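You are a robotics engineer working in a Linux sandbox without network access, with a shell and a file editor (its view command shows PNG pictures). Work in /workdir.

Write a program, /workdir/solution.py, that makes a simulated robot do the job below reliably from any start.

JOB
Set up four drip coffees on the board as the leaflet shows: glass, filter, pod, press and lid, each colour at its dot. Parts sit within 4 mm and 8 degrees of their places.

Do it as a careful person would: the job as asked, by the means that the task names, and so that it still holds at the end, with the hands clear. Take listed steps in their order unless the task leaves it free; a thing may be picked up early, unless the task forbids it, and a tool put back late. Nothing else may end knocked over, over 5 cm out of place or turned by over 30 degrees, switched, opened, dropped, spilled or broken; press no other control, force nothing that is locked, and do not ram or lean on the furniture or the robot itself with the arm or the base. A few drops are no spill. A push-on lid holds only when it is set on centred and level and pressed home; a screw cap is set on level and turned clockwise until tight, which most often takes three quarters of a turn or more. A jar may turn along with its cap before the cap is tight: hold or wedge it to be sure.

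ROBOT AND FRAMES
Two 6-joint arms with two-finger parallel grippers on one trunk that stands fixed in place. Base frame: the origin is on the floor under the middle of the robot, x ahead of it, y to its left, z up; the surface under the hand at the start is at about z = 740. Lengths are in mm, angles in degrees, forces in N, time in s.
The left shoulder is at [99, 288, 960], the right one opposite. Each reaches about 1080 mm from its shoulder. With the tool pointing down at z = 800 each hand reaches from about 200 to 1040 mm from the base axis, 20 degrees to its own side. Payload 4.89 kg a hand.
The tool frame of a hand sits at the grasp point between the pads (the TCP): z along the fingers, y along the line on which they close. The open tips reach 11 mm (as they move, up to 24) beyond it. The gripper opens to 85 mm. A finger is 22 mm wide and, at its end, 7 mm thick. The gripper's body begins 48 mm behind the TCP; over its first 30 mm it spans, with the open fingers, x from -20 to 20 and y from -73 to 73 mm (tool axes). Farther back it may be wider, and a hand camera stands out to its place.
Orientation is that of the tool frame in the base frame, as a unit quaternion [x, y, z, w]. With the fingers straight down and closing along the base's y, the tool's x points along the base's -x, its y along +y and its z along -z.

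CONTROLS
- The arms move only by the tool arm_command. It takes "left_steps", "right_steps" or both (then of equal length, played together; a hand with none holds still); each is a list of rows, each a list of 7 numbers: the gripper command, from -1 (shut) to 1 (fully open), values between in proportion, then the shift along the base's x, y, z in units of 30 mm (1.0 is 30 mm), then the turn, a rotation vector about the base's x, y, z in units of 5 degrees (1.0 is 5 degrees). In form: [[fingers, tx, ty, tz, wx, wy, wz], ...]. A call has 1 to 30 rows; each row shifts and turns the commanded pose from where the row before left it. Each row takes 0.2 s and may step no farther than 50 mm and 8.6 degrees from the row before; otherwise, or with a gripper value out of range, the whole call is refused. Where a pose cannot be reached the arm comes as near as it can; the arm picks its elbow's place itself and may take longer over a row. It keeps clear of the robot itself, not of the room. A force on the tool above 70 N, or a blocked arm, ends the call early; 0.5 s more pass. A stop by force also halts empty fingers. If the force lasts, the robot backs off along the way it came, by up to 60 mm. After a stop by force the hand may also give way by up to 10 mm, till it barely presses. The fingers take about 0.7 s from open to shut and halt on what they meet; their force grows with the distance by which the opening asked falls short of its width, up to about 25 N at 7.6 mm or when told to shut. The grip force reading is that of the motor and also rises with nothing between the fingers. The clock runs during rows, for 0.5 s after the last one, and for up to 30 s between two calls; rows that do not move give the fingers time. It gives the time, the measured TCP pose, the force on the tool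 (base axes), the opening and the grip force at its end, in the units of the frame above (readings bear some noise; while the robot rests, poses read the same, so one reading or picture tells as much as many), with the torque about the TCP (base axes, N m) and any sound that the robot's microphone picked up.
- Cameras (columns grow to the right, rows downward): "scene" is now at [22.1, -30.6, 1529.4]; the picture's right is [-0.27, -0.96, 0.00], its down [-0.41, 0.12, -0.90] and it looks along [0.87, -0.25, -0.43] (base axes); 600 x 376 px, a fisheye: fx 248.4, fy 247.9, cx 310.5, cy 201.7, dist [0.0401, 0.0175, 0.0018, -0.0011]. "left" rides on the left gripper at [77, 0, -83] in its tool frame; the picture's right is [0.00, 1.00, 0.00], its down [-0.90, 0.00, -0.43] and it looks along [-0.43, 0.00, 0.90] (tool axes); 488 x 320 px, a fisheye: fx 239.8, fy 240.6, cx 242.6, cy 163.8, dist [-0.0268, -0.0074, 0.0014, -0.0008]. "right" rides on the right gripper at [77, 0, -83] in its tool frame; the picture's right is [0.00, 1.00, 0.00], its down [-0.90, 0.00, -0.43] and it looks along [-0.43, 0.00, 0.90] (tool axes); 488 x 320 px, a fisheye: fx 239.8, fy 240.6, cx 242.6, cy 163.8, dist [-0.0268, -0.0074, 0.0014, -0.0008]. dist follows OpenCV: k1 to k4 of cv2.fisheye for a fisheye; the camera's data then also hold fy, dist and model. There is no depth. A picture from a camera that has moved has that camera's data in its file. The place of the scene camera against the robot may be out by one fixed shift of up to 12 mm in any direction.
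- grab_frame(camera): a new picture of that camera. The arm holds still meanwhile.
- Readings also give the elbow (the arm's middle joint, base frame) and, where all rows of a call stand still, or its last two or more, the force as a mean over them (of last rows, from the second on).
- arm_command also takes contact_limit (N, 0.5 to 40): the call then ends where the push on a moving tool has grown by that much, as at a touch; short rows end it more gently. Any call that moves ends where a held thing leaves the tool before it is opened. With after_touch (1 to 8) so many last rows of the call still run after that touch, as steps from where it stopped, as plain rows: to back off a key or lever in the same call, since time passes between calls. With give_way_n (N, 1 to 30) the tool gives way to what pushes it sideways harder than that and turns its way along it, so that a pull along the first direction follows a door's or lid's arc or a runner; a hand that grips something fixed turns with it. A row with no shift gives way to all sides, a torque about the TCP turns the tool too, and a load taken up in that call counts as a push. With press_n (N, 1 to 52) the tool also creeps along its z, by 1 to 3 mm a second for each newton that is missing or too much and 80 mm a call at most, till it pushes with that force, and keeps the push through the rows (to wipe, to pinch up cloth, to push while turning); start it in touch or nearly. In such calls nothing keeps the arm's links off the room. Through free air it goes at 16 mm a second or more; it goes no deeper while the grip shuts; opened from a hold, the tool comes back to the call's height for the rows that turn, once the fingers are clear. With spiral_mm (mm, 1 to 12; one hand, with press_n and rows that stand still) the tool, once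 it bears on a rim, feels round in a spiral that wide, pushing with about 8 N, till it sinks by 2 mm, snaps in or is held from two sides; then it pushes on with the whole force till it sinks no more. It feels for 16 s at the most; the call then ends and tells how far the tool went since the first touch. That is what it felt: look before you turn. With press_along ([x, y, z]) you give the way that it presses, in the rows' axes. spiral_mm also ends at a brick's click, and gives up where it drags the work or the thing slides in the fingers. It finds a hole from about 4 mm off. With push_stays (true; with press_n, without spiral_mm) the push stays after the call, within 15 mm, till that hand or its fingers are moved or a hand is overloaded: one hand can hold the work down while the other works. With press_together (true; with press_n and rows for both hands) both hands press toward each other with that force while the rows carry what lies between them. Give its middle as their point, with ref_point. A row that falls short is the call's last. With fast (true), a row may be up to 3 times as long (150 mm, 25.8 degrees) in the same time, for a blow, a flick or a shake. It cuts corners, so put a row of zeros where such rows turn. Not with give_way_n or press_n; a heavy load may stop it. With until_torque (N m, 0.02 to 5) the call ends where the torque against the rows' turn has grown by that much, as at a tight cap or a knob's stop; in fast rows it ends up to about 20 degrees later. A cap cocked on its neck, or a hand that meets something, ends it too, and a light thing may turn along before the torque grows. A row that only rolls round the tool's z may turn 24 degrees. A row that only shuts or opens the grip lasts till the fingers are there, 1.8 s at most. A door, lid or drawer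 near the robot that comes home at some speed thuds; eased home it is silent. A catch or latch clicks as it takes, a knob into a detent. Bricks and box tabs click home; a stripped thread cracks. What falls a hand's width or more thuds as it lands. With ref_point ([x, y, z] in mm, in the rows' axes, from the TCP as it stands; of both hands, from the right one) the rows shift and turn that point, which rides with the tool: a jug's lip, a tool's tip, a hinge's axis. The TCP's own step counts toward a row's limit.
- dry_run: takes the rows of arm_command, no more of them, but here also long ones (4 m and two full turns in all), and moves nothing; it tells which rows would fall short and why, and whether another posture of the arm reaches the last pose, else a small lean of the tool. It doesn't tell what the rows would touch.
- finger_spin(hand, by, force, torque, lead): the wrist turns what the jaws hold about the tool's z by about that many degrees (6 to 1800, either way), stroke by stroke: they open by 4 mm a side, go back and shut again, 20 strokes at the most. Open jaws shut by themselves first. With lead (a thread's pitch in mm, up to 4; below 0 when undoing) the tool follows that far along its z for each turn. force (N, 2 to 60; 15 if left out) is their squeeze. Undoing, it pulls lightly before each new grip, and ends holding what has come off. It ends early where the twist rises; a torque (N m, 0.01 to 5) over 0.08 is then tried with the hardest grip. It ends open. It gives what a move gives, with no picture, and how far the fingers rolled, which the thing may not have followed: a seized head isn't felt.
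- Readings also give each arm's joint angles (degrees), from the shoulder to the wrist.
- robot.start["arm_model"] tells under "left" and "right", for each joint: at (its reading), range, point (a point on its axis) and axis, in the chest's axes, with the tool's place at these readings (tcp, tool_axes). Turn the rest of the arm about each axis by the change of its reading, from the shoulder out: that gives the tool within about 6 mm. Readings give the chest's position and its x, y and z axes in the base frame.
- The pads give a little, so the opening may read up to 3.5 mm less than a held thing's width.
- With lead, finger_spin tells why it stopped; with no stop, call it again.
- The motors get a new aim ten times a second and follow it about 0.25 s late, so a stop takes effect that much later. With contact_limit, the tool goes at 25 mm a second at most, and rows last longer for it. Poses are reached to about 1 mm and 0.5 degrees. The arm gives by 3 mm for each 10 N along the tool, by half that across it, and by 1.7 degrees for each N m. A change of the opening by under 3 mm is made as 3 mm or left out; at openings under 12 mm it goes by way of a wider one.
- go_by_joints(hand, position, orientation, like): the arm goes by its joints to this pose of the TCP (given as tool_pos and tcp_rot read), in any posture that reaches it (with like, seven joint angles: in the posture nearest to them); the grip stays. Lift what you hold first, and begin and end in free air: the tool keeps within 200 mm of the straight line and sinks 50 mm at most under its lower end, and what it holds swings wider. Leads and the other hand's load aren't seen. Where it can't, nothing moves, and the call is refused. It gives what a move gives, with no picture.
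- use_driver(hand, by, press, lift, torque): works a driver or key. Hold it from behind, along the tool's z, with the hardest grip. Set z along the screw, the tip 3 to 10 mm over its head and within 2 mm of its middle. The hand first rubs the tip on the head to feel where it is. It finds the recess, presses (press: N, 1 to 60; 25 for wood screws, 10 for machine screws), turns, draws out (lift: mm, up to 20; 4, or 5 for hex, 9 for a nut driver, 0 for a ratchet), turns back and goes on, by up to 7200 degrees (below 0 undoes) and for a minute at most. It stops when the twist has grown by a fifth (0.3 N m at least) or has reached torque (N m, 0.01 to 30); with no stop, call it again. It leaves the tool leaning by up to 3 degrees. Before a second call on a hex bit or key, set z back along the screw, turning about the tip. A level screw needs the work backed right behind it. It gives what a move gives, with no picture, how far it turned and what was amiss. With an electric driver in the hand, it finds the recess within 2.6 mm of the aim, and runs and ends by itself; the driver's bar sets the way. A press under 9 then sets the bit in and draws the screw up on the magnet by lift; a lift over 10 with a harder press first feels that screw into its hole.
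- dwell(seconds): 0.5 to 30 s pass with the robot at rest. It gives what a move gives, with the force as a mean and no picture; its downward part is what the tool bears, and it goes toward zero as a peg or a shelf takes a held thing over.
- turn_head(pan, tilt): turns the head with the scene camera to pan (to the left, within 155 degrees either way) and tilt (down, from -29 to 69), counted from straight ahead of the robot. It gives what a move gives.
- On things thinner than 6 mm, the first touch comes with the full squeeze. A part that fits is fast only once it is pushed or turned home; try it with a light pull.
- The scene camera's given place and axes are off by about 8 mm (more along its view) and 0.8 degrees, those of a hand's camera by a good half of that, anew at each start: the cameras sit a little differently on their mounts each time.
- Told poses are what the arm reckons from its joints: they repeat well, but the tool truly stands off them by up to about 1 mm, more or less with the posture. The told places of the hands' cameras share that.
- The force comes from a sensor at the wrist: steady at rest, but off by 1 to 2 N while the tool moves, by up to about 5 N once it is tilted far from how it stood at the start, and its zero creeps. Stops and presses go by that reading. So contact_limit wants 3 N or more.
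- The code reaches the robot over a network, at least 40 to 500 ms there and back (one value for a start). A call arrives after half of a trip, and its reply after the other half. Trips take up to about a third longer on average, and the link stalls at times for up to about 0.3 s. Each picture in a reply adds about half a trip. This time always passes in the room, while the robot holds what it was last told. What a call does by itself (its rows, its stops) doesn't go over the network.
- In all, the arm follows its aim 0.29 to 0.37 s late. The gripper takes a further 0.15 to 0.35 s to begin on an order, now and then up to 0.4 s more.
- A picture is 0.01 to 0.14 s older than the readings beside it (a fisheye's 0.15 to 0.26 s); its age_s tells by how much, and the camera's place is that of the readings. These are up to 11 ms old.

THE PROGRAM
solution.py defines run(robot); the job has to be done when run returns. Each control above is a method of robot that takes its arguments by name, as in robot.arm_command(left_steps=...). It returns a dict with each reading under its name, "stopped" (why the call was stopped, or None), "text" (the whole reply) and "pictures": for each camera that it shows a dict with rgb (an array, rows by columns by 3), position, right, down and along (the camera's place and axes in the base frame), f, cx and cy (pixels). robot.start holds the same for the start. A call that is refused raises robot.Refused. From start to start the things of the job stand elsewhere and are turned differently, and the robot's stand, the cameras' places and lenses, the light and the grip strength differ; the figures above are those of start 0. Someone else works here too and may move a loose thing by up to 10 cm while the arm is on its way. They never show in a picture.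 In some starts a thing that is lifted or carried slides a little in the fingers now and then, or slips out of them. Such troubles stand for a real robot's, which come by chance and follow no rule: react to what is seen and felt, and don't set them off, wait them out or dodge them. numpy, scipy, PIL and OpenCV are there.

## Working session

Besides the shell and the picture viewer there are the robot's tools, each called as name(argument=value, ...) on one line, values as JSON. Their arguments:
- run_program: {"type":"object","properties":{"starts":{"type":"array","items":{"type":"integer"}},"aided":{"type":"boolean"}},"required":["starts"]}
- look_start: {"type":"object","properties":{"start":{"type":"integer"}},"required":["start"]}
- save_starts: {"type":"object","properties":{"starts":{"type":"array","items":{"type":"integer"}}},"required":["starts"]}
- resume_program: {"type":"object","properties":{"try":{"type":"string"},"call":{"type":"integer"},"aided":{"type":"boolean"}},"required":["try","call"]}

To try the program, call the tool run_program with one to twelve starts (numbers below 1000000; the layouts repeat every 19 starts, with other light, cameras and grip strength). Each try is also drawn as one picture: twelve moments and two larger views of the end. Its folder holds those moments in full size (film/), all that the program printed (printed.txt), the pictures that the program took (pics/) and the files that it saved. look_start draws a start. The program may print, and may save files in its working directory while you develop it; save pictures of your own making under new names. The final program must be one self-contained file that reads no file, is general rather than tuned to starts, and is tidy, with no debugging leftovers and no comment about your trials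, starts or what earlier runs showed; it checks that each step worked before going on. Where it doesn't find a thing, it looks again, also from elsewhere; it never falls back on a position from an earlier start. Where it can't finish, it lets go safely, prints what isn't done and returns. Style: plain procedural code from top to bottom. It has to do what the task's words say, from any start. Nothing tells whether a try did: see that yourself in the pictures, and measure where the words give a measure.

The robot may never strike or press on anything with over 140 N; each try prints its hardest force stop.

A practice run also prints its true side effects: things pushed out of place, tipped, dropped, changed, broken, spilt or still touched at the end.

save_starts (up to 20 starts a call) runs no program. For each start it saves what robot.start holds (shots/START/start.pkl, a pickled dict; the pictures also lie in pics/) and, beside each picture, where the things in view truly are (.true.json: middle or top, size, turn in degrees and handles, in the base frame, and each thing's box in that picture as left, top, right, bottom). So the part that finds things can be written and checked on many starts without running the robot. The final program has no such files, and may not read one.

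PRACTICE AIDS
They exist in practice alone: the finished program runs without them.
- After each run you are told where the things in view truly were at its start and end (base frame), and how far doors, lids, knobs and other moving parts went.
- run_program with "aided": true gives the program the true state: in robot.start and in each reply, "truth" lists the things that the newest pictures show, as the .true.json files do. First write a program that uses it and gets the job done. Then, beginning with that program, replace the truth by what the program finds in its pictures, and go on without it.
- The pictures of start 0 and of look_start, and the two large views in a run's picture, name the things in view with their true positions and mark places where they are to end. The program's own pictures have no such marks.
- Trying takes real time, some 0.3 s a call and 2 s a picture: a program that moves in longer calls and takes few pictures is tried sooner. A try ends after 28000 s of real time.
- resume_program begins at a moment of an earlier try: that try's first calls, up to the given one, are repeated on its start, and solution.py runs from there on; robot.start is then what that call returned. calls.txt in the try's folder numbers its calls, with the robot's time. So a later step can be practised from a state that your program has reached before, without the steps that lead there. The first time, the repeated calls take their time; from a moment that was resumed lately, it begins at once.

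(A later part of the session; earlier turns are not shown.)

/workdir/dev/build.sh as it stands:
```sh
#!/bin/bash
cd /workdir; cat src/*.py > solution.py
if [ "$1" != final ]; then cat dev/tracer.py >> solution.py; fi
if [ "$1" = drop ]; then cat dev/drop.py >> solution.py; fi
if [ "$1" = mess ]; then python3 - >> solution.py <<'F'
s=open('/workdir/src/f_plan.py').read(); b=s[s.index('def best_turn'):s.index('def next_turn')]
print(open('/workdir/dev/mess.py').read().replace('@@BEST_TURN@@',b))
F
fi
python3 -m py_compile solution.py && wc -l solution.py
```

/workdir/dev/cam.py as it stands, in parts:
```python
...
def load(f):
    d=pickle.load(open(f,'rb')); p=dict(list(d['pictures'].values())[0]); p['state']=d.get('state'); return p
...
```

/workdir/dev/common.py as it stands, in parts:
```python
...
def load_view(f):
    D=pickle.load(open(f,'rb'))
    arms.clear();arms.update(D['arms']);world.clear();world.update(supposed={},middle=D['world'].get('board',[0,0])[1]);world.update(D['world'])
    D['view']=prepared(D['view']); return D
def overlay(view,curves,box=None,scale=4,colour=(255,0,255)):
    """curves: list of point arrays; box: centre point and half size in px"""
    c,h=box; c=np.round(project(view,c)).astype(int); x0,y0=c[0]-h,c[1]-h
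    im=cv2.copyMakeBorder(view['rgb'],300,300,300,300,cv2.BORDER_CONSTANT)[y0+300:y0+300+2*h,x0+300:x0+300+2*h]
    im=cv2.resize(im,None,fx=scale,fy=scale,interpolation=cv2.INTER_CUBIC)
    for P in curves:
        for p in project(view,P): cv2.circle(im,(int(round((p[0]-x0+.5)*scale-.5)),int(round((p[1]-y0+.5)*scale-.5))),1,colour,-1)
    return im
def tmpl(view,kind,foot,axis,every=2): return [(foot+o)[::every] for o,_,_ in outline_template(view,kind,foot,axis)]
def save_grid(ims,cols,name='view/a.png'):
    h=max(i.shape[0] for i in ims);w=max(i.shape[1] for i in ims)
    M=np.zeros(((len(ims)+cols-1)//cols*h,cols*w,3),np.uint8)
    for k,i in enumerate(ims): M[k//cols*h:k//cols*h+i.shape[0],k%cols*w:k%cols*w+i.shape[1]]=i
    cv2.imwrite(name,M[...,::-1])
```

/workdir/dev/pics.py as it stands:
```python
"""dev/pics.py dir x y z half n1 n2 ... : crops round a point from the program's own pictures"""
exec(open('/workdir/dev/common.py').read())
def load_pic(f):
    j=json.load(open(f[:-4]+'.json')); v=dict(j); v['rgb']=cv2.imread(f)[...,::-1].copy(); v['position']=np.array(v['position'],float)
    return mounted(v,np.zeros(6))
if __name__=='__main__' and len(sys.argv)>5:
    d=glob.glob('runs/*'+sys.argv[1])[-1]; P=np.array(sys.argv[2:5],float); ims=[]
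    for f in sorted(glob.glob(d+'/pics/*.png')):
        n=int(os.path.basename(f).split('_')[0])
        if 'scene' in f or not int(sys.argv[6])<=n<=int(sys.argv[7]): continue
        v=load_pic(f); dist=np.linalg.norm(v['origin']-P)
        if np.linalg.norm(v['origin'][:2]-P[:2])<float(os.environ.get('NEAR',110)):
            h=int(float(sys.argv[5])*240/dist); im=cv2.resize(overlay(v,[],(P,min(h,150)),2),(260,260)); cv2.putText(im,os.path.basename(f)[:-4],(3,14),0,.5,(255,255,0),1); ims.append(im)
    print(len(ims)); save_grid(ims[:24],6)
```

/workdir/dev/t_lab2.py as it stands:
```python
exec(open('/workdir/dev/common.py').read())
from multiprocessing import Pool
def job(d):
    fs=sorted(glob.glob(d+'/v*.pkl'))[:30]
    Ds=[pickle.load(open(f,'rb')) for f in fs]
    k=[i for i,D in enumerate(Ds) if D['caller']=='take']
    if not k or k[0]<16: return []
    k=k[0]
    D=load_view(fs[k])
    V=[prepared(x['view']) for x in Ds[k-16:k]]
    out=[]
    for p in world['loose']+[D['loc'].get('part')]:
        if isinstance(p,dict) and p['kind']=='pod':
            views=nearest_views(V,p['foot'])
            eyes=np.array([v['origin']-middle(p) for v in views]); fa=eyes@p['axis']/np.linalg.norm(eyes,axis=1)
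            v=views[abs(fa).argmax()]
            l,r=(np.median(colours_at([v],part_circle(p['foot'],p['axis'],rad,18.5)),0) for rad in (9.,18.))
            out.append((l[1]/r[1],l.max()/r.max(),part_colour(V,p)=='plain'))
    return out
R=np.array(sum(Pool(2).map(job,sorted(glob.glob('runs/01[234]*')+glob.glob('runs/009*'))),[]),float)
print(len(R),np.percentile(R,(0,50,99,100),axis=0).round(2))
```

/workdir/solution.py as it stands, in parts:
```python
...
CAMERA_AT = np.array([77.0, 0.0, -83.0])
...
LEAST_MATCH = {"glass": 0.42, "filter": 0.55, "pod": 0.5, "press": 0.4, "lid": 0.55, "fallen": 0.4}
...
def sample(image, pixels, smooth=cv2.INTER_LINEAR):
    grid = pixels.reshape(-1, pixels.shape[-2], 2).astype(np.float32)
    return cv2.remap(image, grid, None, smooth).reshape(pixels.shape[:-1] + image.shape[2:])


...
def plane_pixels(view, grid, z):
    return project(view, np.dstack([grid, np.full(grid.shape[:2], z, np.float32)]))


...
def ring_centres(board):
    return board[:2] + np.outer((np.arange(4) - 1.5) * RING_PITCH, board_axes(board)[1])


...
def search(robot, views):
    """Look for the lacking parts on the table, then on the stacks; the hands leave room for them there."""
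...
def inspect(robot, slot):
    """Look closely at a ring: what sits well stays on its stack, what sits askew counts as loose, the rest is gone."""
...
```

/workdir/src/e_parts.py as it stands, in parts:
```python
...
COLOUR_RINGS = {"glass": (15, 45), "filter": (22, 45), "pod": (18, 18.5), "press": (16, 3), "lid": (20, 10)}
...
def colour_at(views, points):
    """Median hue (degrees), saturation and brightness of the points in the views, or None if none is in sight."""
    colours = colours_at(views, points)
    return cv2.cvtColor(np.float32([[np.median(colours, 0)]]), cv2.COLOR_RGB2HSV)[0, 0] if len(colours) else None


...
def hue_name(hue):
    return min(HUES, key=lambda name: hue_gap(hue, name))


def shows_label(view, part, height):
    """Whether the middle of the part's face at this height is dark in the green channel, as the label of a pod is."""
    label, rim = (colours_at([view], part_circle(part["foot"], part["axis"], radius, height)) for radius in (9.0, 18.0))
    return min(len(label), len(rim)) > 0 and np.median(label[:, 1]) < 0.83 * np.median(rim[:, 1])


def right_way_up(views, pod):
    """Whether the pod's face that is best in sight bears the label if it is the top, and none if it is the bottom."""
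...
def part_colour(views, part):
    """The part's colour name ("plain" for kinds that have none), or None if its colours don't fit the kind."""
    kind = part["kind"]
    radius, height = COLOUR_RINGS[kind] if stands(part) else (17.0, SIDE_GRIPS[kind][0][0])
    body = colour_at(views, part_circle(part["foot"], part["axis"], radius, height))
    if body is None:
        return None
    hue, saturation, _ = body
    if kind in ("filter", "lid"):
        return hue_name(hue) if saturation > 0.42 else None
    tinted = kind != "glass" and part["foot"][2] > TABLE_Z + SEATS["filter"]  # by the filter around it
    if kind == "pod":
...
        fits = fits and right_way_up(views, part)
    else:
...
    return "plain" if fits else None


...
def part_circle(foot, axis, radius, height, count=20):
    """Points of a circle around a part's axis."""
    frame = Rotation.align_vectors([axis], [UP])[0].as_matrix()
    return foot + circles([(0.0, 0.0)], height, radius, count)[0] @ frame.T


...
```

```bash
cd /workdir && python3 - <<'F'
def sub(p,old,new,n=1):
    s=open(p).read(); assert s.count(old)==n,(p,old,s.count(old)); open(p,'w').write(s.replace(old,new))
sub('src/e_parts.py','np.median(label[:, 1]) < 0.83 * np.median(rim[:, 1])','label[:, 1].mean() < 0.8 * rim[:, 1].mean()')
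sub('src/e_parts.py','''    if kind == "pod":
        fits = saturation < 0.8 if tinted else hue_name(hue) == "yellow" and 0.12 < saturation < 0.58
        fits = fits and right_way_up(views, part)
    else:
        fits = saturation < 0.6 and not shows_label(views[0], part, height) if tinted else saturation < 0.33
''','''    if tinted:
        fits = saturation < 0.75 if kind == "pod" else saturation < 0.6 and not shows_label(views[0], part, height)
    elif kind == "pod":
        fits = hue_name(hue) == "yellow" and 0.12 < saturation < 0.58 and right_way_up(views, part)
    else:
        fits = saturation < 0.33
''')
F
dev/build.sh final; awk 'length>120' solution.py
cat > dev/t_insp.py <<'F'
"""replay every recorded inspect(): what would stay on the stack now"""
exec(open('/workdir/dev/common.py').read())
import re
from multiprocessing import Pool
def job(x):
    d,l=x
    V=[load_view(d+'/v%04d.pkl'%int(i))['view'] for i in re.findall(r'view(\d+)',l)]
    k,c=re.search(r'kind:(\w+) colour:(\w+)',l).groups()
    f,a,s=re.search(r'-> \(\[([^\]]*)\] \[([^\]]*)\] ([\d.]+)',l).groups()
    p=dict(kind=k,foot=np.array(eval(f)),axis=np.array(eval(a))); p['axis']/=np.linalg.norm(p['axis'])
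    hsv=colour_at(V,part_circle(p['foot'],p['axis'],*COLOUR_RINGS[k]))
    return k,float(s),part_colour(V,p)==c,'%s/%s:%s z%d sat%.2f'%(d[6:8],d[-3:],re.search(r'view(\d+)',l)[1],p['foot'][2],hsv[1])
J=[(d,l) for d in sorted(glob.glob('runs/01[2-9]*')) if os.path.exists(d+'/log.txt') for l in open(d+'/log.txt') if re.search(r'fit_seat \(\(view\d+ view\d+\) \{kind:(pod|press)',l)]
R=Pool(2).map(job,J)
for k in ('pod','press'):
    for ok in (True,False): print(k,ok,'; '.join('%.2f %s'%(s,t) for kk,s,o,t in sorted(R) if kk==k and o==ok and s>LEAST_MATCH[k])[:1100])
F
python3 dev/t_insp.py; sed -i 's/l,r=(np.median(colours_at/l,r=(np.mean(colours_at/' dev/t_lab2.py; python3 dev/t_lab2.py; python3 dev/t_idall.py runs/014_* 2>&1 | cut -c1-120 | grep -v start151
```

```text
1590 solution.py
pod True 0.88 17/159:555 z845 sat0.43; 0.90 19/141:465 z845 sat0.42; 0.91 16/159:407 z845 sat0.40; 0.96 17/141:424 z866 sat0.37; 0.96 19/141:509 z865 sat0.36
pod False 0.53 19/141:461 z901 sat0.89; 0.56 17/141:820 z900 sat0.93
press True 0.80 13/147:327 z863 sat0.28; 0.83 17/159:842 z863 sat0.17; 0.84 16/159:528 z863 sat0.19
press False 
156 [[0.31 0.43 1.  ]
 [0.35 0.47 1.  ]
 [0.46 0.55 1.  ]
 [0.49 0.59 1.  ]]
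87
DIFF 014_start150:129 glass old None new None truth []
DIFF 014_start150:679 pod old [662.  33. 750.] t0 h0 s0.00 new [668.  31. 758.] t28 h171 s0.70 truth [([669.0, 32.0, 759
glass [0.52, 0.52, 0.53, 0.55, 0.56, 0.59, 0.62, 0.63]
filter [0.72, 0.73, 0.74, 0.74, 0.78, 0.88, 0.91, 0.93]
pod [0.78, 0.94, 0.94, 0.95, 0.96, 0.96, 0.96, 0.96]
press [0.49, 0.56, 0.58, 0.61, 0.61, 0.61, 0.65, 0.66]
lid [0.56, 0.59, 0.62, 0.63, 0.68, 0.81, 0.84, 0.89]
```

```bash
cd /workdir && dev/build.sh final && python3 -m pyflakes solution.py 2>&1 | head; grep -n "def search" -A30 solution.py; grep -n "def part_colour" -A20 solution.py; cp solution.py dev/final_candidate.py; head -5 runs/015_start162/calls.txt | cut -c1-200; grep -c "left the tool" runs/015_*/calls.txt
```

```text
1590 solution.py
python3.13: No module named pyflakes
1309:def search(robot, views):
1310-    """Look for the lacking parts on the table, then on the stacks; the hands leave room for them there."""
1311-    for slot, (stack, ring) in enumerate(zip(world["stacks"], ring_centres(world["board"]))):
1312-        if len(stack) < len(STEPS) and wanted(seated(STEPS[len(stack)], slot, ring)):
1313-            world["supposed"][slot] = seated(STEPS[len(stack)], slot, ring)
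1314-    places = changed_places(views)
1315-    find_lacking(robot, views, places)
1316-    if lacking():
1317-        find_lacking(robot, look_over(robot, 110.0), places)
1318-    for slot, part in world["supposed"].items():
1319-        if wanted(part):
1320-            world["stacks"][slot].append(part)
1321-            inspect(robot, slot)
1322-    world["supposed"] = {}
1323-
1324-
1325-def survey(robot):
1326-    """Look over the table again: keep the parts that are still in their places, and search for the others."""
1327-    views = look_over(robot)
1328-    world["loose"] = [part for part in world["loose"] if still_there(views, part)]
1329-    for slot, stack in enumerate(world["stacks"]):
1330-        outer = [part for part in stack if part["kind"] not in ("pod", "press")]
1331-        if outer and not still_there(views, outer[-1]):
1332-            inspect(robot, slot)
1333-    if lacking():
1334-        search(robot, views)
1335-
1336-
1337-def fit_seat(views, part):
1338-    """Fit a part that should sit at its seat, but may sit higher and askew; gives its foot, its axis and the match."""
1339-    kind, seat = part["kind"], part["foot"]
657:def part_colour(views, part):
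658-    """The part's colour name ("plain" for kinds that have none), or None if its colours don't fit the kind."""
659-    kind = part["kind"]
660-    radius, height = COLOUR_RINGS[kind] if stands(part) else (17.0, SIDE_GRIPS[kind][0][0])
661-    body = colour_at(views, part_circle(part["foot"], part["axis"], radius, height))
662-    if body is None:
663-        return None
664-    hue, saturation, _ = body
665-    if kind in ("filter", "lid"):
666-        return hue_name(hue) if saturation > 0.42 else None
667-    tinted = kind != "glass" and part["foot"][2] > TABLE_Z + SEATS["filter"]  # by the filter around it
668-    if tinted:
669-        fits = saturation < 0.75 if kind == "pod" else saturation < 0.6 and not shows_label(views[0], part, height)
670-    elif kind == "pod":
671-        fits = hue_name(hue) == "yellow" and 0.12 < saturation < 0.58 and right_way_up(views, part)
672-    else:
673-        fits = saturation < 0.33
674-    return "plain" if fits else None
675-
676-
677-def on_board(place, margin):
1 2.4 s arm_command
2 2.8 s grab_frame
3 3.6 s grab_frame
4 6.9 s arm_command
5 7.5 s grab_frame
runs/015_start157/calls.txt:0
runs/015_start158/calls.txt:0
runs/015_start159/calls.txt:0
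runs/015_start160/calls.txt:0
runs/015_start161/calls.txt:0
runs/015_start162/calls.txt:0
runs/015_start163/calls.txt:0
runs/015_start164/calls.txt:0
runs/015_start165/calls.txt:0
runs/015_start166/calls.txt:0
runs/015_start167/calls.txt:0
runs/015_start168/calls.txt:0
```

run_program(starts=[169,170,171,172,173,174,175,176,177,178,179,180])

```text
start 169: the program ran to its end; ended at 934 s after 499 calls; force stops 0; side effects: none; picture: runs/020_start169/film.png
truly, at the start (base frame, mm): coffee glass middle [874.0, 126.0, 783.0], turned -87.0 degrees; drip filter middle [706.0, -389.0, 771.0], turned 104.0 degrees; coffee pod middle [599.0, 348.0, 749.0], turned -92.0 degrees; filter press middle [611.0, -55.0, 756.0], turned 61.0 degrees; filter lid middle [601.0, -518.0, 754.0], turned -76.0 degrees; coffee glass middle [819.0, -365.0, 783.0], turned -140.0 degrees; drip filter middle [733.0, 191.0, 771.0], turned -85.0 degrees; coffee pod middle [626.0, 257.0, 749.0], turned -173.0 degrees; filter press middle [595.0, -128.0, 756.0], turned -90.0 degrees; filter lid middle [606.0, -431.0, 754.0], turned -179.0 degrees; coffee glass middle [857.0, 251.0, 783.0], turned 37.0 degrees; drip filter middle [748.0, -518.0, 771.0], turned -72.0 degrees; coffee pod middle [641.0, 145.0, 749.0], turned -97.0 degrees; filter press middle [584.0, -214.0, 756.0], turned 45.0 degrees; filter lid middle [920.0, -2.0, 754.0], turned 82.0 degrees; coffee glass middle [860.0, -465.0, 783.0], turned -4.0 degrees
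truly, at the end (base frame, mm): coffee glass middle [752.0, -52.0, 801.0], turned -95.0 degrees; drip filter middle [753.0, 47.0, 867.0], turned 134.0 degrees; filter lid middle [754.0, 47.0, 906.0], turned -31.0 degrees; coffee glass middle [753.0, -248.0, 801.0], turned -95.0 degrees; drip filter middle [752.0, -51.0, 867.0], turned -115.0 degrees; filter lid middle [752.0, -51.0, 906.0], turned -149.0 degrees; coffee glass middle [752.0, 46.0, 801.0], turned -1.0 degrees; drip filter middle [753.0, -149.0, 867.0], turned -20.0 degrees; filter lid middle [752.0, -149.0, 906.0], turned 104.0 degrees; coffee glass middle [753.0, -149.0, 801.0], turned 48.0 degrees; drip filter middle [753.0, -247.0, 867.0], turned 103.0 degrees; filter lid middle [753.0, -248.0, 906.0], turned 36.0 degrees

start 170: the program ran to its end; ended at 973 s after 492 calls; force stops 0; side effects: none; picture: runs/020_start170/film.png
truly, at the start (base frame, mm): coffee glass middle [747.0, 330.0, 783.0], turned 57.0 degrees; drip filter middle [648.0, -305.0, 771.0], turned -79.0 degrees; coffee pod middle [496.0, 393.0, 749.0], turned 103.0 degrees; filter press middle [439.0, -7.0, 756.0], turned 158.0 degrees; filter lid middle [564.0, -517.0, 754.0], turned 131.0 degrees; coffee glass middle [829.0, -304.0, 783.0], turned -138.0 degrees; drip filter middle [617.0, 291.0, 771.0], turned -99.0 degrees; coffee pod middle [482.0, 307.0, 749.0], turned 116.0 degrees; filter press middle [526.0, 1.0, 756.0], turned 92.0 degrees; filter lid middle [517.0, -361.0, 754.0], turned -101.0 degrees; coffee glass middle [868.0, 371.0, 783.0], turned -5.0 degrees; drip filter middle [698.0, -463.0, 771.0], turned -164.0 degrees; coffee pod middle [541.0, 175.0, 749.0], turned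 -76.0 degrees; filter press middle [510.0, -117.0, 756.0], turned 92.0 degrees; filter lid middle [798.0, 66.0, 754.0], turned 108.0 degrees; coffee glass middle [864.0, -429.0, 783.0], turned 171.0 degrees
truly, at the end (base frame, mm): coffee glass middle [653.0, 147.0, 801.0], turned 13.0 degrees; drip filter middle [654.0, 147.0, 867.0], turned -40.0 degrees; filter lid middle [655.0, 147.0, 906.0], turned -169.0 degrees; coffee glass middle [654.0, -48.0, 801.0], turned -142.0 degrees; drip filter middle [653.0, 48.0, 867.0], turned -130.0 degrees; filter lid middle [654.0, 49.0, 906.0], turned -67.0 degrees; coffee glass middle [653.0, 49.0, 801.0], turned -30.0 degrees; drip filter middle [654.0, -49.0, 867.0], turned -119.0 degrees; filter lid middle [654.0, -48.0, 906.0], turned 93.0 degrees; coffee glass middle [654.0, -147.0, 801.0], turned -166.0 degrees; drip filter middle [653.0, -148.0, 867.0], turned -98.0 degrees; filter lid middle [654.0, -147.0, 906.0], turned 48.0 degrees

start 171: the program ran to its end; ended at 1179 s after 634 calls; force stops 0; side effects: none; picture: runs/020_start171/film.png
truly, at the start (base frame, mm): coffee glass middle [882.0, 275.0, 783.0], turned 144.0 degrees; drip filter middle [861.0, -234.0, 771.0], turned -81.0 degrees; coffee pod middle [843.0, 485.0, 749.0], turned -130.0 degrees; filter press middle [607.0, 85.0, 756.0], turned 148.0 degrees; filter lid middle [613.0, -355.0, 754.0], turned -68.0 degrees; coffee glass middle [870.0, -136.0, 783.0], turned -85.0 degrees; drip filter middle [721.0, 338.0, 771.0], turned -80.0 degrees; coffee pod middle [596.0, 392.0, 749.0], turned -109.0 degrees; filter press middle [604.0, 6.0, 756.0], turned -170.0 degrees; filter lid middle [709.0,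 -308.0, 754.0], turned 175.0 degrees; coffee glass middle [973.0, 445.0, 783.0], turned 47.0 degrees; drip filter middle [807.0, -346.0, 771.0], turned -96.0 degrees; coffee pod middle [578.0, 306.0, 749.0], turned 110.0 degrees; filter press middle [595.0, -61.0, 756.0], turned -90.0 degrees; filter lid middle [887.0, 72.0, 754.0], turned -180.0 degrees; coffee glass middle [971.0, -368.0, 783.0], turned -93.0 degrees
truly, at the end (base frame, mm): coffee glass middle [752.0, 99.0, 801.0], turned 106.0 degrees; drip filter middle [753.0, 197.0, 867.0], turned -46.0 degrees; filter lid middle [754.0, 198.0, 906.0], turned 25.0 degrees; coffee glass middle [753.0, 1.0, 801.0], turned -69.0 degrees; drip filter middle [753.0, 98.0, 867.0], turned -118.0 degrees; filter lid middle [754.0, 98.0, 906.0], turned -176.0 degrees; coffee glass middle [753.0, 196.0, 801.0], turned 37.0 degrees; drip filter middle [754.0, 0.0, 867.0], turned -65.0 degrees; filter lid middle [753.0, -1.0, 906.0], turned -150.0 degrees; coffee glass middle [753.0, -96.0, 801.0], turned -78.0 degrees; drip filter middle [754.0, -96.0, 867.0], turned -85.0 degrees; filter lid middle [754.0, -96.0, 906.0], turned 35.0 degrees

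start 172: the program ran to its end; ended at 1050 s after 535 calls; force stops 0; side effects: none; picture: runs/020_start172/film.png
truly, at the start (base frame, mm): coffee glass middle [930.0, 212.0, 783.0], turned 148.0 degrees; drip filter middle [781.0, -294.0, 771.0], turned -68.0 degrees; coffee pod middle [730.0, 398.0, 749.0], turned 115.0 degrees; filter press middle [659.0, 48.0, 756.0], turned -96.0 degrees; filter lid middle [711.0, -413.0, 754.0], turned -64.0 degrees; coffee glass middle [921.0, -230.0, 783.0], turned -61.0 degrees; drip filter middle [744.0, 284.0, 771.0], turned -91.0 degrees; coffee pod middle [635.0, 321.0, 749.0], turned 81.0 degrees; filter press middle [641.0, -35.0, 756.0], turned -91.0 degrees; filter lid middle [655.0, -289.0, 754.0], turned -106.0 degrees; coffee glass middle [914.0, 438.0, 783.0], turned 16.0 degrees; drip filter middle [900.0, -478.0, 771.0], turned -118.0 degrees; coffee pod middle [651.0, 225.0, 749.0], turned 63.0 degrees; filter press middle [676.0, -114.0, 756.0], turned -66.0 degrees; filter lid middle [914.0, 83.0, 754.0], turned 133.0 degrees; coffee glass middle [979.0, -341.0, 783.0], turned -150.0 degrees
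truly, at the end (base frame, mm): coffee glass middle [804.0, 48.0, 801.0], turned 140.0 degrees; drip filter middle [804.0, 147.0, 867.0], turned -38.0 degrees; filter lid middle [805.0, 147.0, 906.0], turned -19.0 degrees; coffee glass middle [804.0, -49.0, 801.0], turned -40.0 degrees; drip filter middle [803.0, 49.0, 867.0], turned -120.0 degrees; filter lid middle [805.0, 49.0, 906.0], turned -83.0 degrees; coffee glass middle [803.0, 146.0, 801.0], turned -21.0 degrees; drip filter middle [803.0, -49.0, 867.0], turned -73.0 degrees; filter lid middle [802.0, -49.0, 906.0], turned -174.0 degrees; coffee glass middle [803.0, -147.0, 801.0], turned -146.0 degrees; drip filter middle [803.0, -147.0, 867.0], turned -114.0 degrees; filter lid middle [803.0, -148.0, 906.0], turned 47.0 degrees

start 173: the program ran to its end; ended at 935 s after 456 calls; force stops 0; side effects: none; picture: runs/020_start173/film.png
truly, at the start (base frame, mm): coffee glass middle [877.0, 301.0, 783.0], turned 127.0 degrees; drip filter middle [818.0, -249.0, 771.0], turned 105.0 degrees; coffee pod middle [582.0, 496.0, 749.0], turned -173.0 degrees; filter press middle [560.0, 126.0, 756.0], turned 93.0 degrees; filter lid middle [706.0, -245.0, 754.0], turned 58.0 degrees; coffee glass middle [849.0, -132.0, 783.0], turned -91.0 degrees; drip filter middle [738.0, 331.0, 771.0], turned -81.0 degrees; coffee pod middle [594.0, 375.0, 749.0], turned -88.0 degrees; filter press middle [536.0, 46.0, 756.0], turned -67.0 degrees; filter lid middle [592.0, -253.0, 754.0], turned -43.0 degrees; coffee glass middle [799.0, 438.0, 783.0], turned 123.0 degrees; drip filter middle [727.0, -407.0, 771.0], turned 16.0 degrees; coffee pod middle [585.0, 274.0, 749.0], turned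 -24.0 degrees; filter press middle [570.0, -79.0, 756.0], turned -119.0 degrees; filter lid middle [860.0, 126.0, 754.0], turned 69.0 degrees; coffee glass middle [925.0, -291.0, 783.0], turned 162.0 degrees
truly, at the end (base frame, mm): coffee glass middle [703.0, 99.0, 801.0], turned 90.0 degrees; drip filter middle [704.0, 197.0, 867.0], turned 142.0 degrees; filter lid middle [705.0, 199.0, 906.0], turned 96.0 degrees; coffee glass middle [704.0, 1.0, 801.0], turned -61.0 degrees; drip filter middle [703.0, 99.0, 867.0], turned -118.0 degrees; filter lid middle [704.0, 99.0, 906.0], turned -14.0 degrees; coffee glass middle [703.0, 198.0, 801.0], turned 67.0 degrees; drip filter middle [704.0, 1.0, 867.0], turned 58.0 degrees; filter lid middle [703.0, 1.0, 906.0], turned 62.0 degrees; coffee glass middle [703.0, -97.0, 801.0], turned 173.0 degrees; drip filter middle [703.0, -96.0, 867.0], turned -134.0 degrees; filter lid middle [704.0, -96.0, 906.0], turned 63.0 degrees

start 174: the program ran to its end; ended at 924 s after 454 calls; force stops 0; side effects: none; picture: runs/020_start174/film.png
truly, at the start (base frame, mm): coffee glass middle [796.0, 233.0, 783.0], turned 178.0 degrees; drip filter middle [686.0, -436.0, 771.0], turned -28.0 degrees; coffee pod middle [515.0, 296.0, 749.0], turned -18.0 degrees; filter press middle [562.0, -44.0, 756.0], turned 127.0 degrees; filter lid middle [533.0, -509.0, 754.0], turned 98.0 degrees; coffee glass middle [954.0, -372.0, 783.0], turned 17.0 degrees; drip filter middle [675.0, 191.0, 771.0], turned 170.0 degrees; coffee pod middle [586.0, 179.0, 749.0], turned -95.0 degrees; filter press middle [536.0, -133.0, 756.0], turned 6.0 degrees; filter lid middle [575.0, -394.0, 754.0], turned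 -75.0 degrees; coffee glass middle [912.0, 234.0, 783.0], turned -143.0 degrees; drip filter middle [699.0, -593.0, 771.0], turned -173.0 degrees; coffee pod middle [507.0, 145.0, 749.0], turned 169.0 degrees; filter press middle [533.0, -211.0, 756.0], turned 98.0 degrees; filter lid middle [833.0, -119.0, 754.0], turned -75.0 degrees; coffee glass middle [875.0, -532.0, 783.0], turned -40.0 degrees
truly, at the end (base frame, mm): coffee glass middle [702.0, 47.0, 801.0], turned 147.0 degrees; drip filter middle [703.0, 46.0, 867.0], turned 9.0 degrees; filter lid middle [703.0, 46.0, 906.0], turned 150.0 degrees; coffee glass middle [704.0, -150.0, 801.0], turned 32.0 degrees; drip filter middle [704.0, -51.0, 867.0], turned 148.0 degrees; filter lid middle [704.0, -50.0, 906.0], turned -37.0 degrees; coffee glass middle [703.0, -52.0, 801.0], turned -174.0 degrees; drip filter middle [703.0, -149.0, 867.0], turned -113.0 degrees; filter lid middle [704.0, -149.0, 906.0], turned -105.0 degrees; coffee glass middle [703.0, -247.0, 801.0], turned 22.0 degrees; drip filter middle [703.0, -247.0, 867.0], turned 126.0 degrees; filter lid middle [704.0, -248.0, 906.0], turned 61.0 degrees

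start 175: the program ran to its end; ended at 1041 s after 552 calls; force stops 0; side effects: none; picture: runs/020_start175/film.png
truly, at the start (base frame, mm): coffee glass middle [895.0, 237.0, 783.0], turned -54.0 degrees; drip filter middle [586.0, -298.0, 771.0], turned 4.0 degrees; coffee pod middle [494.0, 463.0, 749.0], turned -129.0 degrees; filter press middle [480.0, 55.0, 756.0], turned -76.0 degrees; filter lid middle [545.0, -508.0, 754.0], turned 42.0 degrees; coffee glass middle [836.0, -194.0, 783.0], turned -99.0 degrees; drip filter middle [675.0, 286.0, 771.0], turned -163.0 degrees; coffee pod middle [537.0, 326.0, 749.0], turned -1.0 degrees; filter press middle [534.0, -27.0, 756.0], turned -70.0 degrees; filter lid middle [481.0, -312.0, 754.0], turned 76.0 degrees; coffee glass middle [829.0, 435.0, 783.0], turned 79.0 degrees; drip filter middle [654.0, -436.0, 771.0], turned -19.0 degrees; coffee pod middle [491.0, 251.0, 749.0], turned -101.0 degrees; filter press middle [513.0, -120.0, 756.0], turned -87.0 degrees; filter lid middle [829.0, 127.0, 754.0], turned 91.0 degrees; coffee glass middle [816.0, -367.0, 783.0], turned 13.0 degrees
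truly, at the end (base frame, mm): coffee glass middle [652.0, 49.0, 801.0], turned -69.0 degrees; drip filter middle [654.0, 148.0, 867.0], turned 41.0 degrees; filter lid middle [654.0, 147.0, 906.0], turned 101.0 degrees; coffee glass middle [653.0, -49.0, 801.0], turned -66.0 degrees; drip filter middle [652.0, 49.0, 867.0], turned 168.0 degrees; filter lid middle [653.0, 49.0, 906.0], turned 106.0 degrees; coffee glass middle [653.0, 147.0, 801.0], turned 35.0 degrees; drip filter middle [654.0, -49.0, 867.0], turned 27.0 degrees; filter lid middle [653.0, -49.0, 906.0], turned 76.0 degrees; coffee glass middle [653.0, -146.0, 801.0], turned -27.0 degrees; drip filter middle [653.0, -147.0, 867.0], turned -36.0 degrees; filter lid middle [654.0, -147.0, 906.0], turned 50.0 degrees

start 176: the program ran to its end; ended at 750 s after 423 calls; force stops 0; side effects: none; picture: runs/020_start176/film.png
truly, at the start (base frame, mm): coffee glass middle [798.0, 138.0, 783.0], turned 82.0 degrees; drip filter middle [633.0, -422.0, 771.0], turned -107.0 degrees; coffee pod middle [610.0, 396.0, 749.0], turned -57.0 degrees; filter press middle [488.0, -36.0, 756.0], turned -104.0 degrees; filter lid middle [479.0, -497.0, 754.0], turned -85.0 degrees; coffee glass middle [831.0, -364.0, 783.0], turned -11.0 degrees; drip filter middle [664.0, 194.0, 771.0], turned -69.0 degrees; coffee pod middle [550.0, 280.0, 749.0], turned -22.0 degrees; filter press middle [472.0, -122.0, 756.0], turned -94.0 degrees; filter lid middle [503.0, -387.0, 754.0], turned -39.0 degrees; coffee glass middle [927.0, 285.0, 783.0], turned -149.0 degrees; drip filter middle [727.0, -615.0, 771.0], turned 165.0 degrees; coffee pod middle [485.0, 139.0, 749.0], turned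 -72.0 degrees; filter press middle [519.0, -200.0, 756.0], turned 113.0 degrees; filter lid middle [801.0, 8.0, 754.0], turned -87.0 degrees; coffee glass middle [970.0, -466.0, 783.0], turned -58.0 degrees
truly, at the end (base frame, mm): coffee glass middle [652.0, 46.0, 801.0], turned 52.0 degrees; drip filter middle [653.0, 47.0, 867.0], turned -62.0 degrees; filter lid middle [653.0, 47.0, 906.0], turned -25.0 degrees; coffee glass middle [652.0, -247.0, 801.0], turned 35.0 degrees; drip filter middle [652.0, -51.0, 867.0], turned -91.0 degrees; filter lid middle [652.0, -52.0, 906.0], turned -1.0 degrees; coffee glass middle [652.0, -52.0, 801.0], turned 180.0 degrees; drip filter middle [652.0, -149.0, 867.0], turned -135.0 degrees; filter lid middle [652.0, -149.0, 906.0], turned -80.0 degrees; coffee glass middle [653.0, -149.0, 801.0], turned -36.0 degrees; drip filter middle [652.0, -248.0, 867.0], turned -39.0 degrees; filter lid middle [653.0, -248.0, 906.0], turned -76.0 degrees

start 177: the program ran to its end; ended at 819 s after 458 calls; force stops 0; side effects: none; picture: runs/020_start177/film.png
truly, at the start (base frame, mm): coffee glass middle [766.0, 181.0, 783.0], turned 178.0 degrees; drip filter middle [710.0, -413.0, 771.0], turned 172.0 degrees; coffee pod middle [511.0, 380.0, 749.0], turned -89.0 degrees; filter press middle [500.0, 11.0, 756.0], turned -5.0 degrees; filter lid middle [601.0, -369.0, 754.0], turned -20.0 degrees; coffee glass middle [799.0, -296.0, 783.0], turned -30.0 degrees; drip filter middle [621.0, 224.0, 771.0], turned -92.0 degrees; coffee pod middle [496.0, 263.0, 749.0], turned -118.0 degrees; filter press middle [490.0, -81.0, 756.0], turned 17.0 degrees; filter lid middle [504.0, -390.0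, 754.0], turned -91.0 degrees; coffee glass middle [841.0, 265.0, 783.0], turned -77.0 degrees; drip filter middle [663.0, -553.0, 771.0], turned -81.0 degrees; coffee pod middle [535.0, 168.0, 749.0], turned -86.0 degrees; filter press middle [510.0, -158.0, 756.0], turned -86.0 degrees; filter lid middle [790.0, 47.0, 754.0], turned 113.0 degrees; coffee glass middle [927.0, -401.0, 783.0], turned -145.0 degrees
truly, at the end (base frame, mm): coffee glass middle [652.0, -1.0, 801.0], turned 147.0 degrees; drip filter middle [654.0, 98.0, 867.0], turned -148.0 degrees; filter lid middle [654.0, 98.0, 906.0], turned 18.0 degrees; coffee glass middle [653.0, -196.0, 801.0], turned 0.0 degrees; drip filter middle [652.0, -1.0, 867.0], turned -114.0 degrees; filter lid middle [652.0, 0.0, 906.0], turned -54.0 degrees; coffee glass middle [652.0, 98.0, 801.0], turned -92.0 degrees; drip filter middle [653.0, -98.0, 867.0], turned -28.0 degrees; filter lid middle [652.0, -98.0, 906.0], turned 83.0 degrees; coffee glass middle [654.0, -98.0, 801.0], turned -121.0 degrees; drip filter middle [653.0, -196.0, 867.0], turned -168.0 degrees; filter lid middle [653.0, -197.0, 906.0], turned -31.0 degrees

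start 178: the program ran to its end; ended at 1089 s after 502 calls; force stops 0; side effects: none; picture: runs/020_start178/film.png
truly, at the start (base frame, mm): coffee glass middle [783.0, 125.0, 783.0], turned 146.0 degrees; drip filter middle [693.0, -325.0, 771.0], turned -93.0 degrees; coffee pod middle [506.0, 391.0, 749.0], turned 160.0 degrees; filter press middle [510.0, 3.0, 756.0], turned -101.0 degrees; filter lid middle [482.0, -426.0, 754.0], turned -159.0 degrees; coffee glass middle [793.0, -289.0, 783.0], turned 151.0 degrees; drip filter middle [730.0, 232.0, 771.0], turned -97.0 degrees; coffee pod middle [486.0, 299.0, 749.0], turned -68.0 degrees; filter press middle [528.0, -84.0, 756.0], turned 44.0 degrees; filter lid middle [494.0, -325.0, 754.0], turned -94.0 degrees; coffee glass middle [728.0, 442.0, 783.0], turned -152.0 degrees; drip filter middle [673.0, -475.0, 771.0], turned -108.0 degrees; coffee pod middle [505.0, 164.0, 749.0], turned 28.0 degrees; filter press middle [496.0, -168.0, 756.0], turned -94.0 degrees; filter lid middle [808.0, -31.0, 754.0], turned 118.0 degrees; coffee glass middle [780.0, -543.0, 783.0], turned -154.0 degrees
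truly, at the end (base frame, mm): coffee glass middle [652.0, -1.0, 801.0], turned 124.0 degrees; drip filter middle [653.0, 96.0, 867.0], turned -63.0 degrees; filter lid middle [653.0, 97.0, 906.0], turned -112.0 degrees; coffee glass middle [652.0, -197.0, 801.0], turned 162.0 degrees; drip filter middle [653.0, -1.0, 867.0], turned -120.0 degrees; filter lid middle [653.0, -1.0, 906.0], turned -64.0 degrees; coffee glass middle [652.0, 97.0, 801.0], turned 178.0 degrees; drip filter middle [654.0, -99.0, 867.0], turned -63.0 degrees; filter lid middle [654.0, -99.0, 906.0], turned 118.0 degrees; coffee glass middle [653.0, -99.0, 801.0], turned 89.0 degrees; drip filter middle [653.0, -198.0, 867.0], turned -140.0 degrees; filter lid middle [653.0, -198.0, 906.0], turned 82.0 degrees

start 179: the program ran to its end; ended at 1104 s after 559 calls; force stops 0; side effects: none; picture: runs/020_start179/film.png
truly, at the start (base frame, mm): coffee glass middle [811.0, 174.0, 783.0], turned 116.0 degrees; drip filter middle [661.0, -272.0, 771.0], turned -7.0 degrees; coffee pod middle [505.0, 441.0, 749.0], turned -73.0 degrees; filter press middle [503.0, 76.0, 756.0], turned -74.0 degrees; filter lid middle [507.0, -408.0, 754.0], turned -96.0 degrees; coffee glass middle [786.0, -288.0, 783.0], turned 114.0 degrees; drip filter middle [627.0, 272.0, 771.0], turned -81.0 degrees; coffee pod middle [525.0, 321.0, 749.0], turned 129.0 degrees; filter press middle [495.0, -19.0, 756.0], turned 65.0 degrees; filter lid middle [512.0, -304.0, 754.0], turned -72.0 degrees; coffee glass middle [799.0, 342.0, 783.0], turned -11.0 degrees; drip filter middle [648.0, -402.0, 771.0], turned 19.0 degrees; coffee pod middle [526.0, 243.0, 749.0], turned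 -92.0 degrees; filter press middle [532.0, -117.0, 756.0], turned -96.0 degrees; filter lid middle [795.0, -25.0, 754.0], turned 153.0 degrees; coffee glass middle [800.0, -419.0, 783.0], turned 175.0 degrees
truly, at the end (base frame, mm): coffee glass middle [653.0, 49.0, 801.0], turned 87.0 degrees; drip filter middle [653.0, 147.0, 867.0], turned -171.0 degrees; filter lid middle [654.0, 146.0, 906.0], turned -44.0 degrees; coffee glass middle [653.0, -49.0, 801.0], turned 152.0 degrees; drip filter middle [653.0, 49.0, 867.0], turned -107.0 degrees; filter lid middle [654.0, 50.0, 906.0], turned -43.0 degrees; coffee glass middle [653.0, 146.0, 801.0], turned -33.0 degrees; drip filter middle [653.0, -48.0, 867.0], turned 63.0 degrees; filter lid middle [653.0, -48.0, 906.0], turned 138.0 degrees; coffee glass middle [653.0, -147.0, 801.0], turned -164.0 degrees; drip filter middle [653.0, -147.0, 867.0], turned -54.0 degrees; filter lid middle [654.0, -147.0, 906.0], turned -37.0 degrees

start 180: the program ran to its end; ended at 849 s after 462 calls; force stops 0; side effects: none; picture: runs/020_start180/film.png
truly, at the start (base frame, mm): coffee glass middle [903.0, 148.0, 783.0], turned 36.0 degrees; drip filter middle [744.0, -356.0, 771.0], turned 91.0 degrees; coffee pod middle [638.0, 426.0, 749.0], turned 22.0 degrees; filter press middle [613.0, 14.0, 756.0], turned 134.0 degrees; filter lid middle [727.0, -456.0, 754.0], turned -124.0 degrees; coffee glass middle [913.0, -300.0, 783.0], turned -33.0 degrees; drip filter middle [765.0, 285.0, 771.0], turned -53.0 degrees; coffee pod middle [639.0, 301.0, 749.0], turned 1.0 degrees; filter press middle [639.0, -153.0, 756.0], turned -92.0 degrees; filter lid middle [627.0, -362.0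, 754.0], turned -89.0 degrees; coffee glass middle [912.0, 362.0, 783.0], turned -48.0 degrees; drip filter middle [601.0, -562.0, 771.0], turned -71.0 degrees; coffee pod middle [607.0, 232.0, 749.0], turned -170.0 degrees; filter press middle [560.0, -150.0, 756.0], turned 17.0 degrees; filter lid middle [889.0, 22.0, 754.0], turned 144.0 degrees; coffee glass middle [845.0, -397.0, 783.0], turned -16.0 degrees
truly, at the end (base frame, mm): coffee glass middle [753.0, -2.0, 801.0], turned 22.0 degrees; drip filter middle [753.0, 98.0, 867.0], turned 129.0 degrees; filter lid middle [754.0, 97.0, 906.0], turned -79.0 degrees; coffee glass middle [754.0, -99.0, 801.0], turned -2.0 degrees; drip filter middle [752.0, -1.0, 867.0], turned -82.0 degrees; filter lid middle [752.0, -1.0, 906.0], turned -58.0 degrees; coffee glass middle [753.0, 97.0, 801.0], turned -86.0 degrees; drip filter middle [753.0, -99.0, 867.0], turned -42.0 degrees; filter lid middle [752.0, -99.0, 906.0], turned -178.0 degrees; coffee glass middle [752.0, -197.0, 801.0], turned 21.0 degrees; drip filter middle [753.0, -198.0, 867.0], turned 57.0 degrees; filter lid middle [753.0, -198.0, 906.0], turned 91.0 degrees
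```

```bash
cd /workdir && cmp solution.py dev/final_candidate.py && cat runs/020_*/printed.txt | head; cat > dev/proof.py <<'F'
import sys; A=sys.argv[1:]; sys.argv=sys.argv[:1]
exec(open('/workdir/dev/pics.py').read())
BO={0:(753,50),1:(803,0),2:(703,50),3:(703,-100),4:(653,0),5:(653,-100),6:(653,-50),7:(653,-50),8:(653,0),9:(753,-50),10:(753,50),11:(653,-100),12:(653,0),13:(653,50),14:(653,-100),15:(653,-50),16:(703,50),17:(753,-100),18:(653,0)}
rows=[];ends=[]
for d in A:
    b=np.array([*BO[int(d[-3:])%19],0.]); L=[]
    for f in sorted(glob.glob(d+'/pics/*.png'),key=lambda f:int(os.path.basename(f).split('_')[0])):
        if 'scene' in f: continue
        j=json.load(open(f[:-4]+'.json')); r,dn,al=(np.array(j[k]) for k in('right','down','along'))
        ax=np.column_stack([-.9*dn-.43*al,r,-.43*dn+.9*al]); L.append((f,np.array(j['position'])-ax@CAMERA_AT,ax))
    row=[]
    for ring in ring_centres(b)[::-1]:
        near=[f for f,t,ax in L if t[2]<1060 and np.linalg.norm((t+ax[:,2]*(t[2]-900)/-ax[2,2])[:2]-ring)<35]
        for f in (near[-5],near[-3]):
            v=load_pic(f); P=np.append(ring,875.); im=cv2.resize(overlay(v,[],(P,int(40*240/np.linalg.norm(v['origin']-P))),1),(80,80))
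            row.append(np.uint8(255*(im/255.)**.7))
    v=[load_pic(f) for f,_,_ in L[-2:]]; v=min(v,key=lambda v:abs(v['origin'][1]-b[1]))
    g=np.stack(np.meshgrid(np.arange(b[0]+150,b[0]-75,-2.8)[:80],np.arange(b[1]+330,b[1]-330,-2.8),indexing='ij'),-1).astype(np.float32)
    im=sample(v['rgb'],plane_pixels(v,g,758.)).copy(); cv2.putText(im,d[-3:],(2,12),0,.45,(255,255,0))
    rows.append(np.hstack(row+[im[:,:236]]))
M=np.vstack(rows); cv2.imwrite('view/a.png',cv2.resize(M,None,fx=1.4,fy=1.4,interpolation=cv2.INTER_CUBIC)[...,::-1])
F
python3 dev/proof.py runs/020_*
```

```text
(no output)
```

View /workdir/view/a.png

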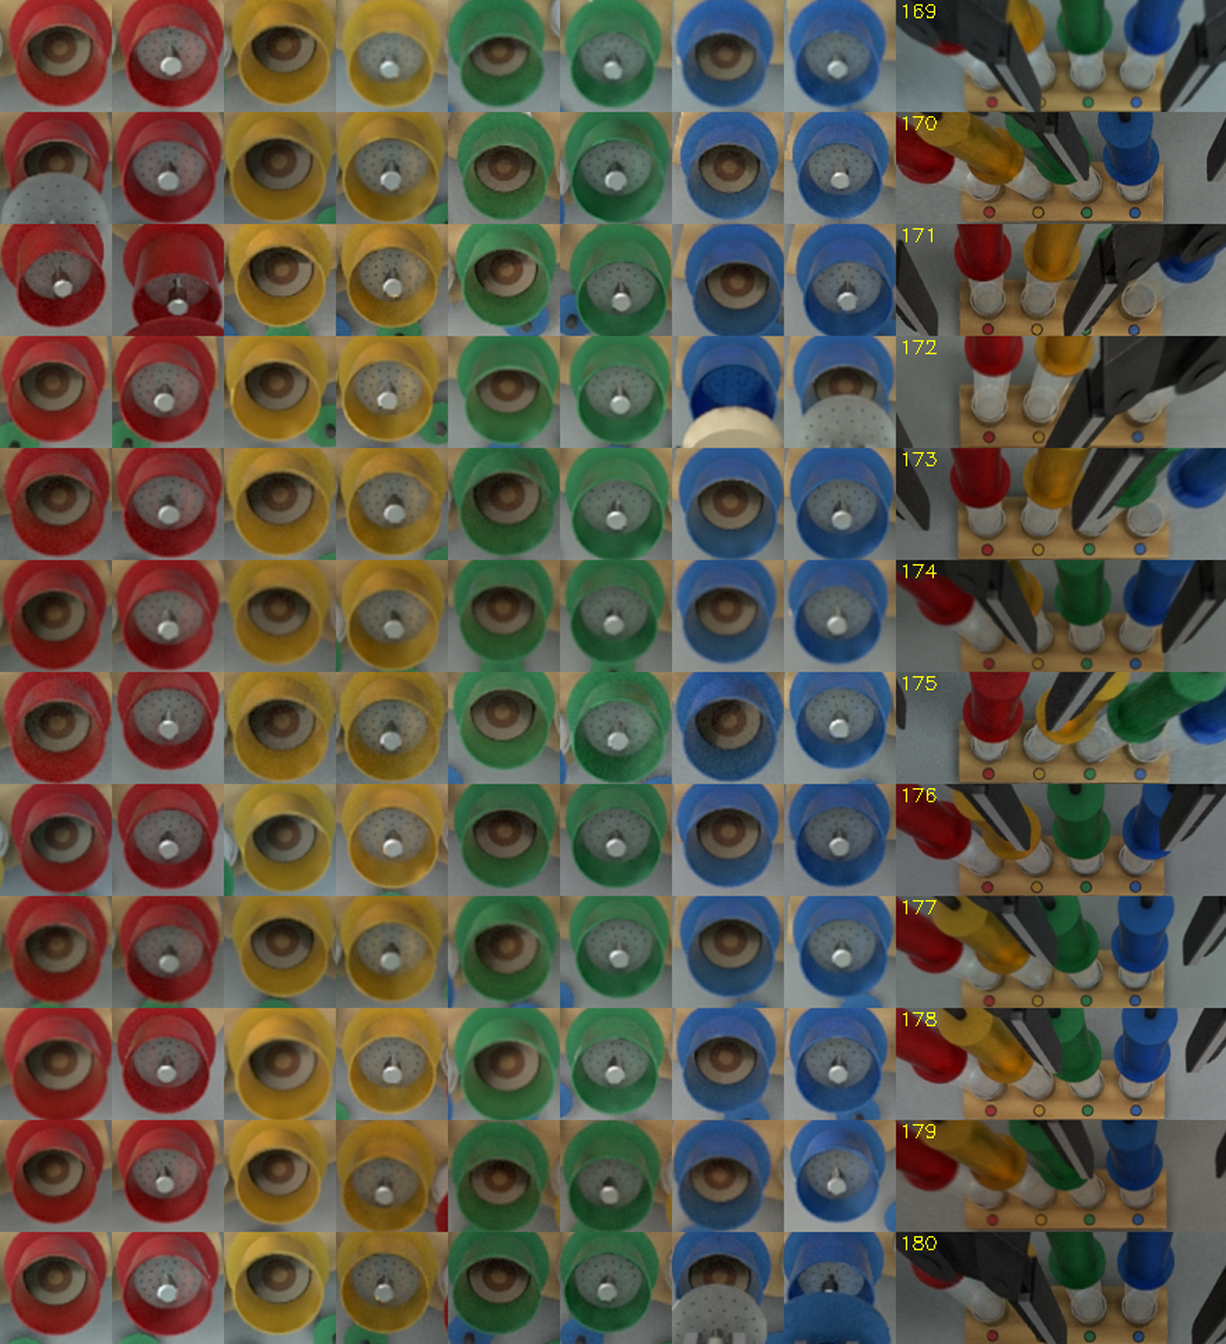

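```bash
cd /workdir && cat > dev/why.py <<'F'
import sys; A=sys.argv[1:]; sys.argv=sys.argv[:1]
exec(open('/workdir/dev/pics.py').read())
ims=[]
for d in A:
    L=[]
    for f in sorted(glob.glob(d+'/pics/*.png'),key=lambda f:int(os.path.basename(f).split('_')[0])):
        if 'scene' in f: continue
        j=json.load(open(f[:-4]+'.json')); r,dn,al=(np.array(j[k]) for k in('right','down','along'))
        ax=np.column_stack([-.9*dn-.43*al,r,-.43*dn+.9*al]); L.append((f,np.array(j['position']),np.array(j['position'])-ax@CAMERA_AT))
    S=[i for i,(f,c,t) in enumerate(L) if np.linalg.norm(c-(500,460,1055))<8][1:-1]
    print(d[-3:],len(S),[(os.path.basename(L[i-1][0])[:3],L[i-1][2].round().astype(int).tolist()) for i in S])
    for i in S:
        pair=[]
        for k in (i-1,i+12):
            im=cv2.imread(L[k][0])[30:290,114:374,::-1]; im=cv2.resize(im,(150,150),interpolation=cv2.INTER_AREA); cv2.putText(im,d[-3:]+' '+os.path.basename(L[k][0])[:3],(2,12),0,.42,(255,255,0)); pair.append(im)
        ims.append(np.hstack(pair+[np.zeros((150,8,3),np.uint8)]))
save_grid(ims,4)
F
python3 dev/why.py runs/020_*; cp view/a.png view/b.png; NEAR=125 python3 dev/pics.py 020_start171 753 197 875 45 250 520; cp view/a.png view/c.png; NEAR=125 python3 dev/pics.py 020_start172 803 -147 875 45 250 520; python3 - <<'F'
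import cv2,numpy as np
a,c=cv2.imread('/workdir/view/a.png'),cv2.imread('/workdir/view/c.png')
cv2.imwrite('/workdir/view/c.png',cv2.resize(np.vstack([c,a]),None,fx=.55,fy=.55,interpolation=cv2.INTER_AREA))
F
```

```text
169 2 [('218', [624, 257, 769]), ('343', [571, -300, 783])]
170 1 [('094', [830, -302, 810])]
171 3 [('155', [747, 440, 791]), ('483', [609, -352, 782]), ('544', [707, -308, 778])]
172 3 [('095', [921, -229, 813]), ('134', [900, -146, 812]), ('214', [879, 324, 793])]
173 1 [('176', [726, -404, 790])]
174 1 [('093', [880, -534, 886])]
175 3 [('094', [815, -367, 812]), ('151', [761, -343, 810]), ('393', [480, 54, 781])]
176 0 []
177 1 [('151', [713, -413, 866])]
178 1 [('052', [781, -544, 812])]
179 3 [('151', [663, -270, 864]), ('188', [606, -254, 789]), ('464', [652, -147, 977])]
180 1 [('178', [603, -562, 789])]
10
14
```

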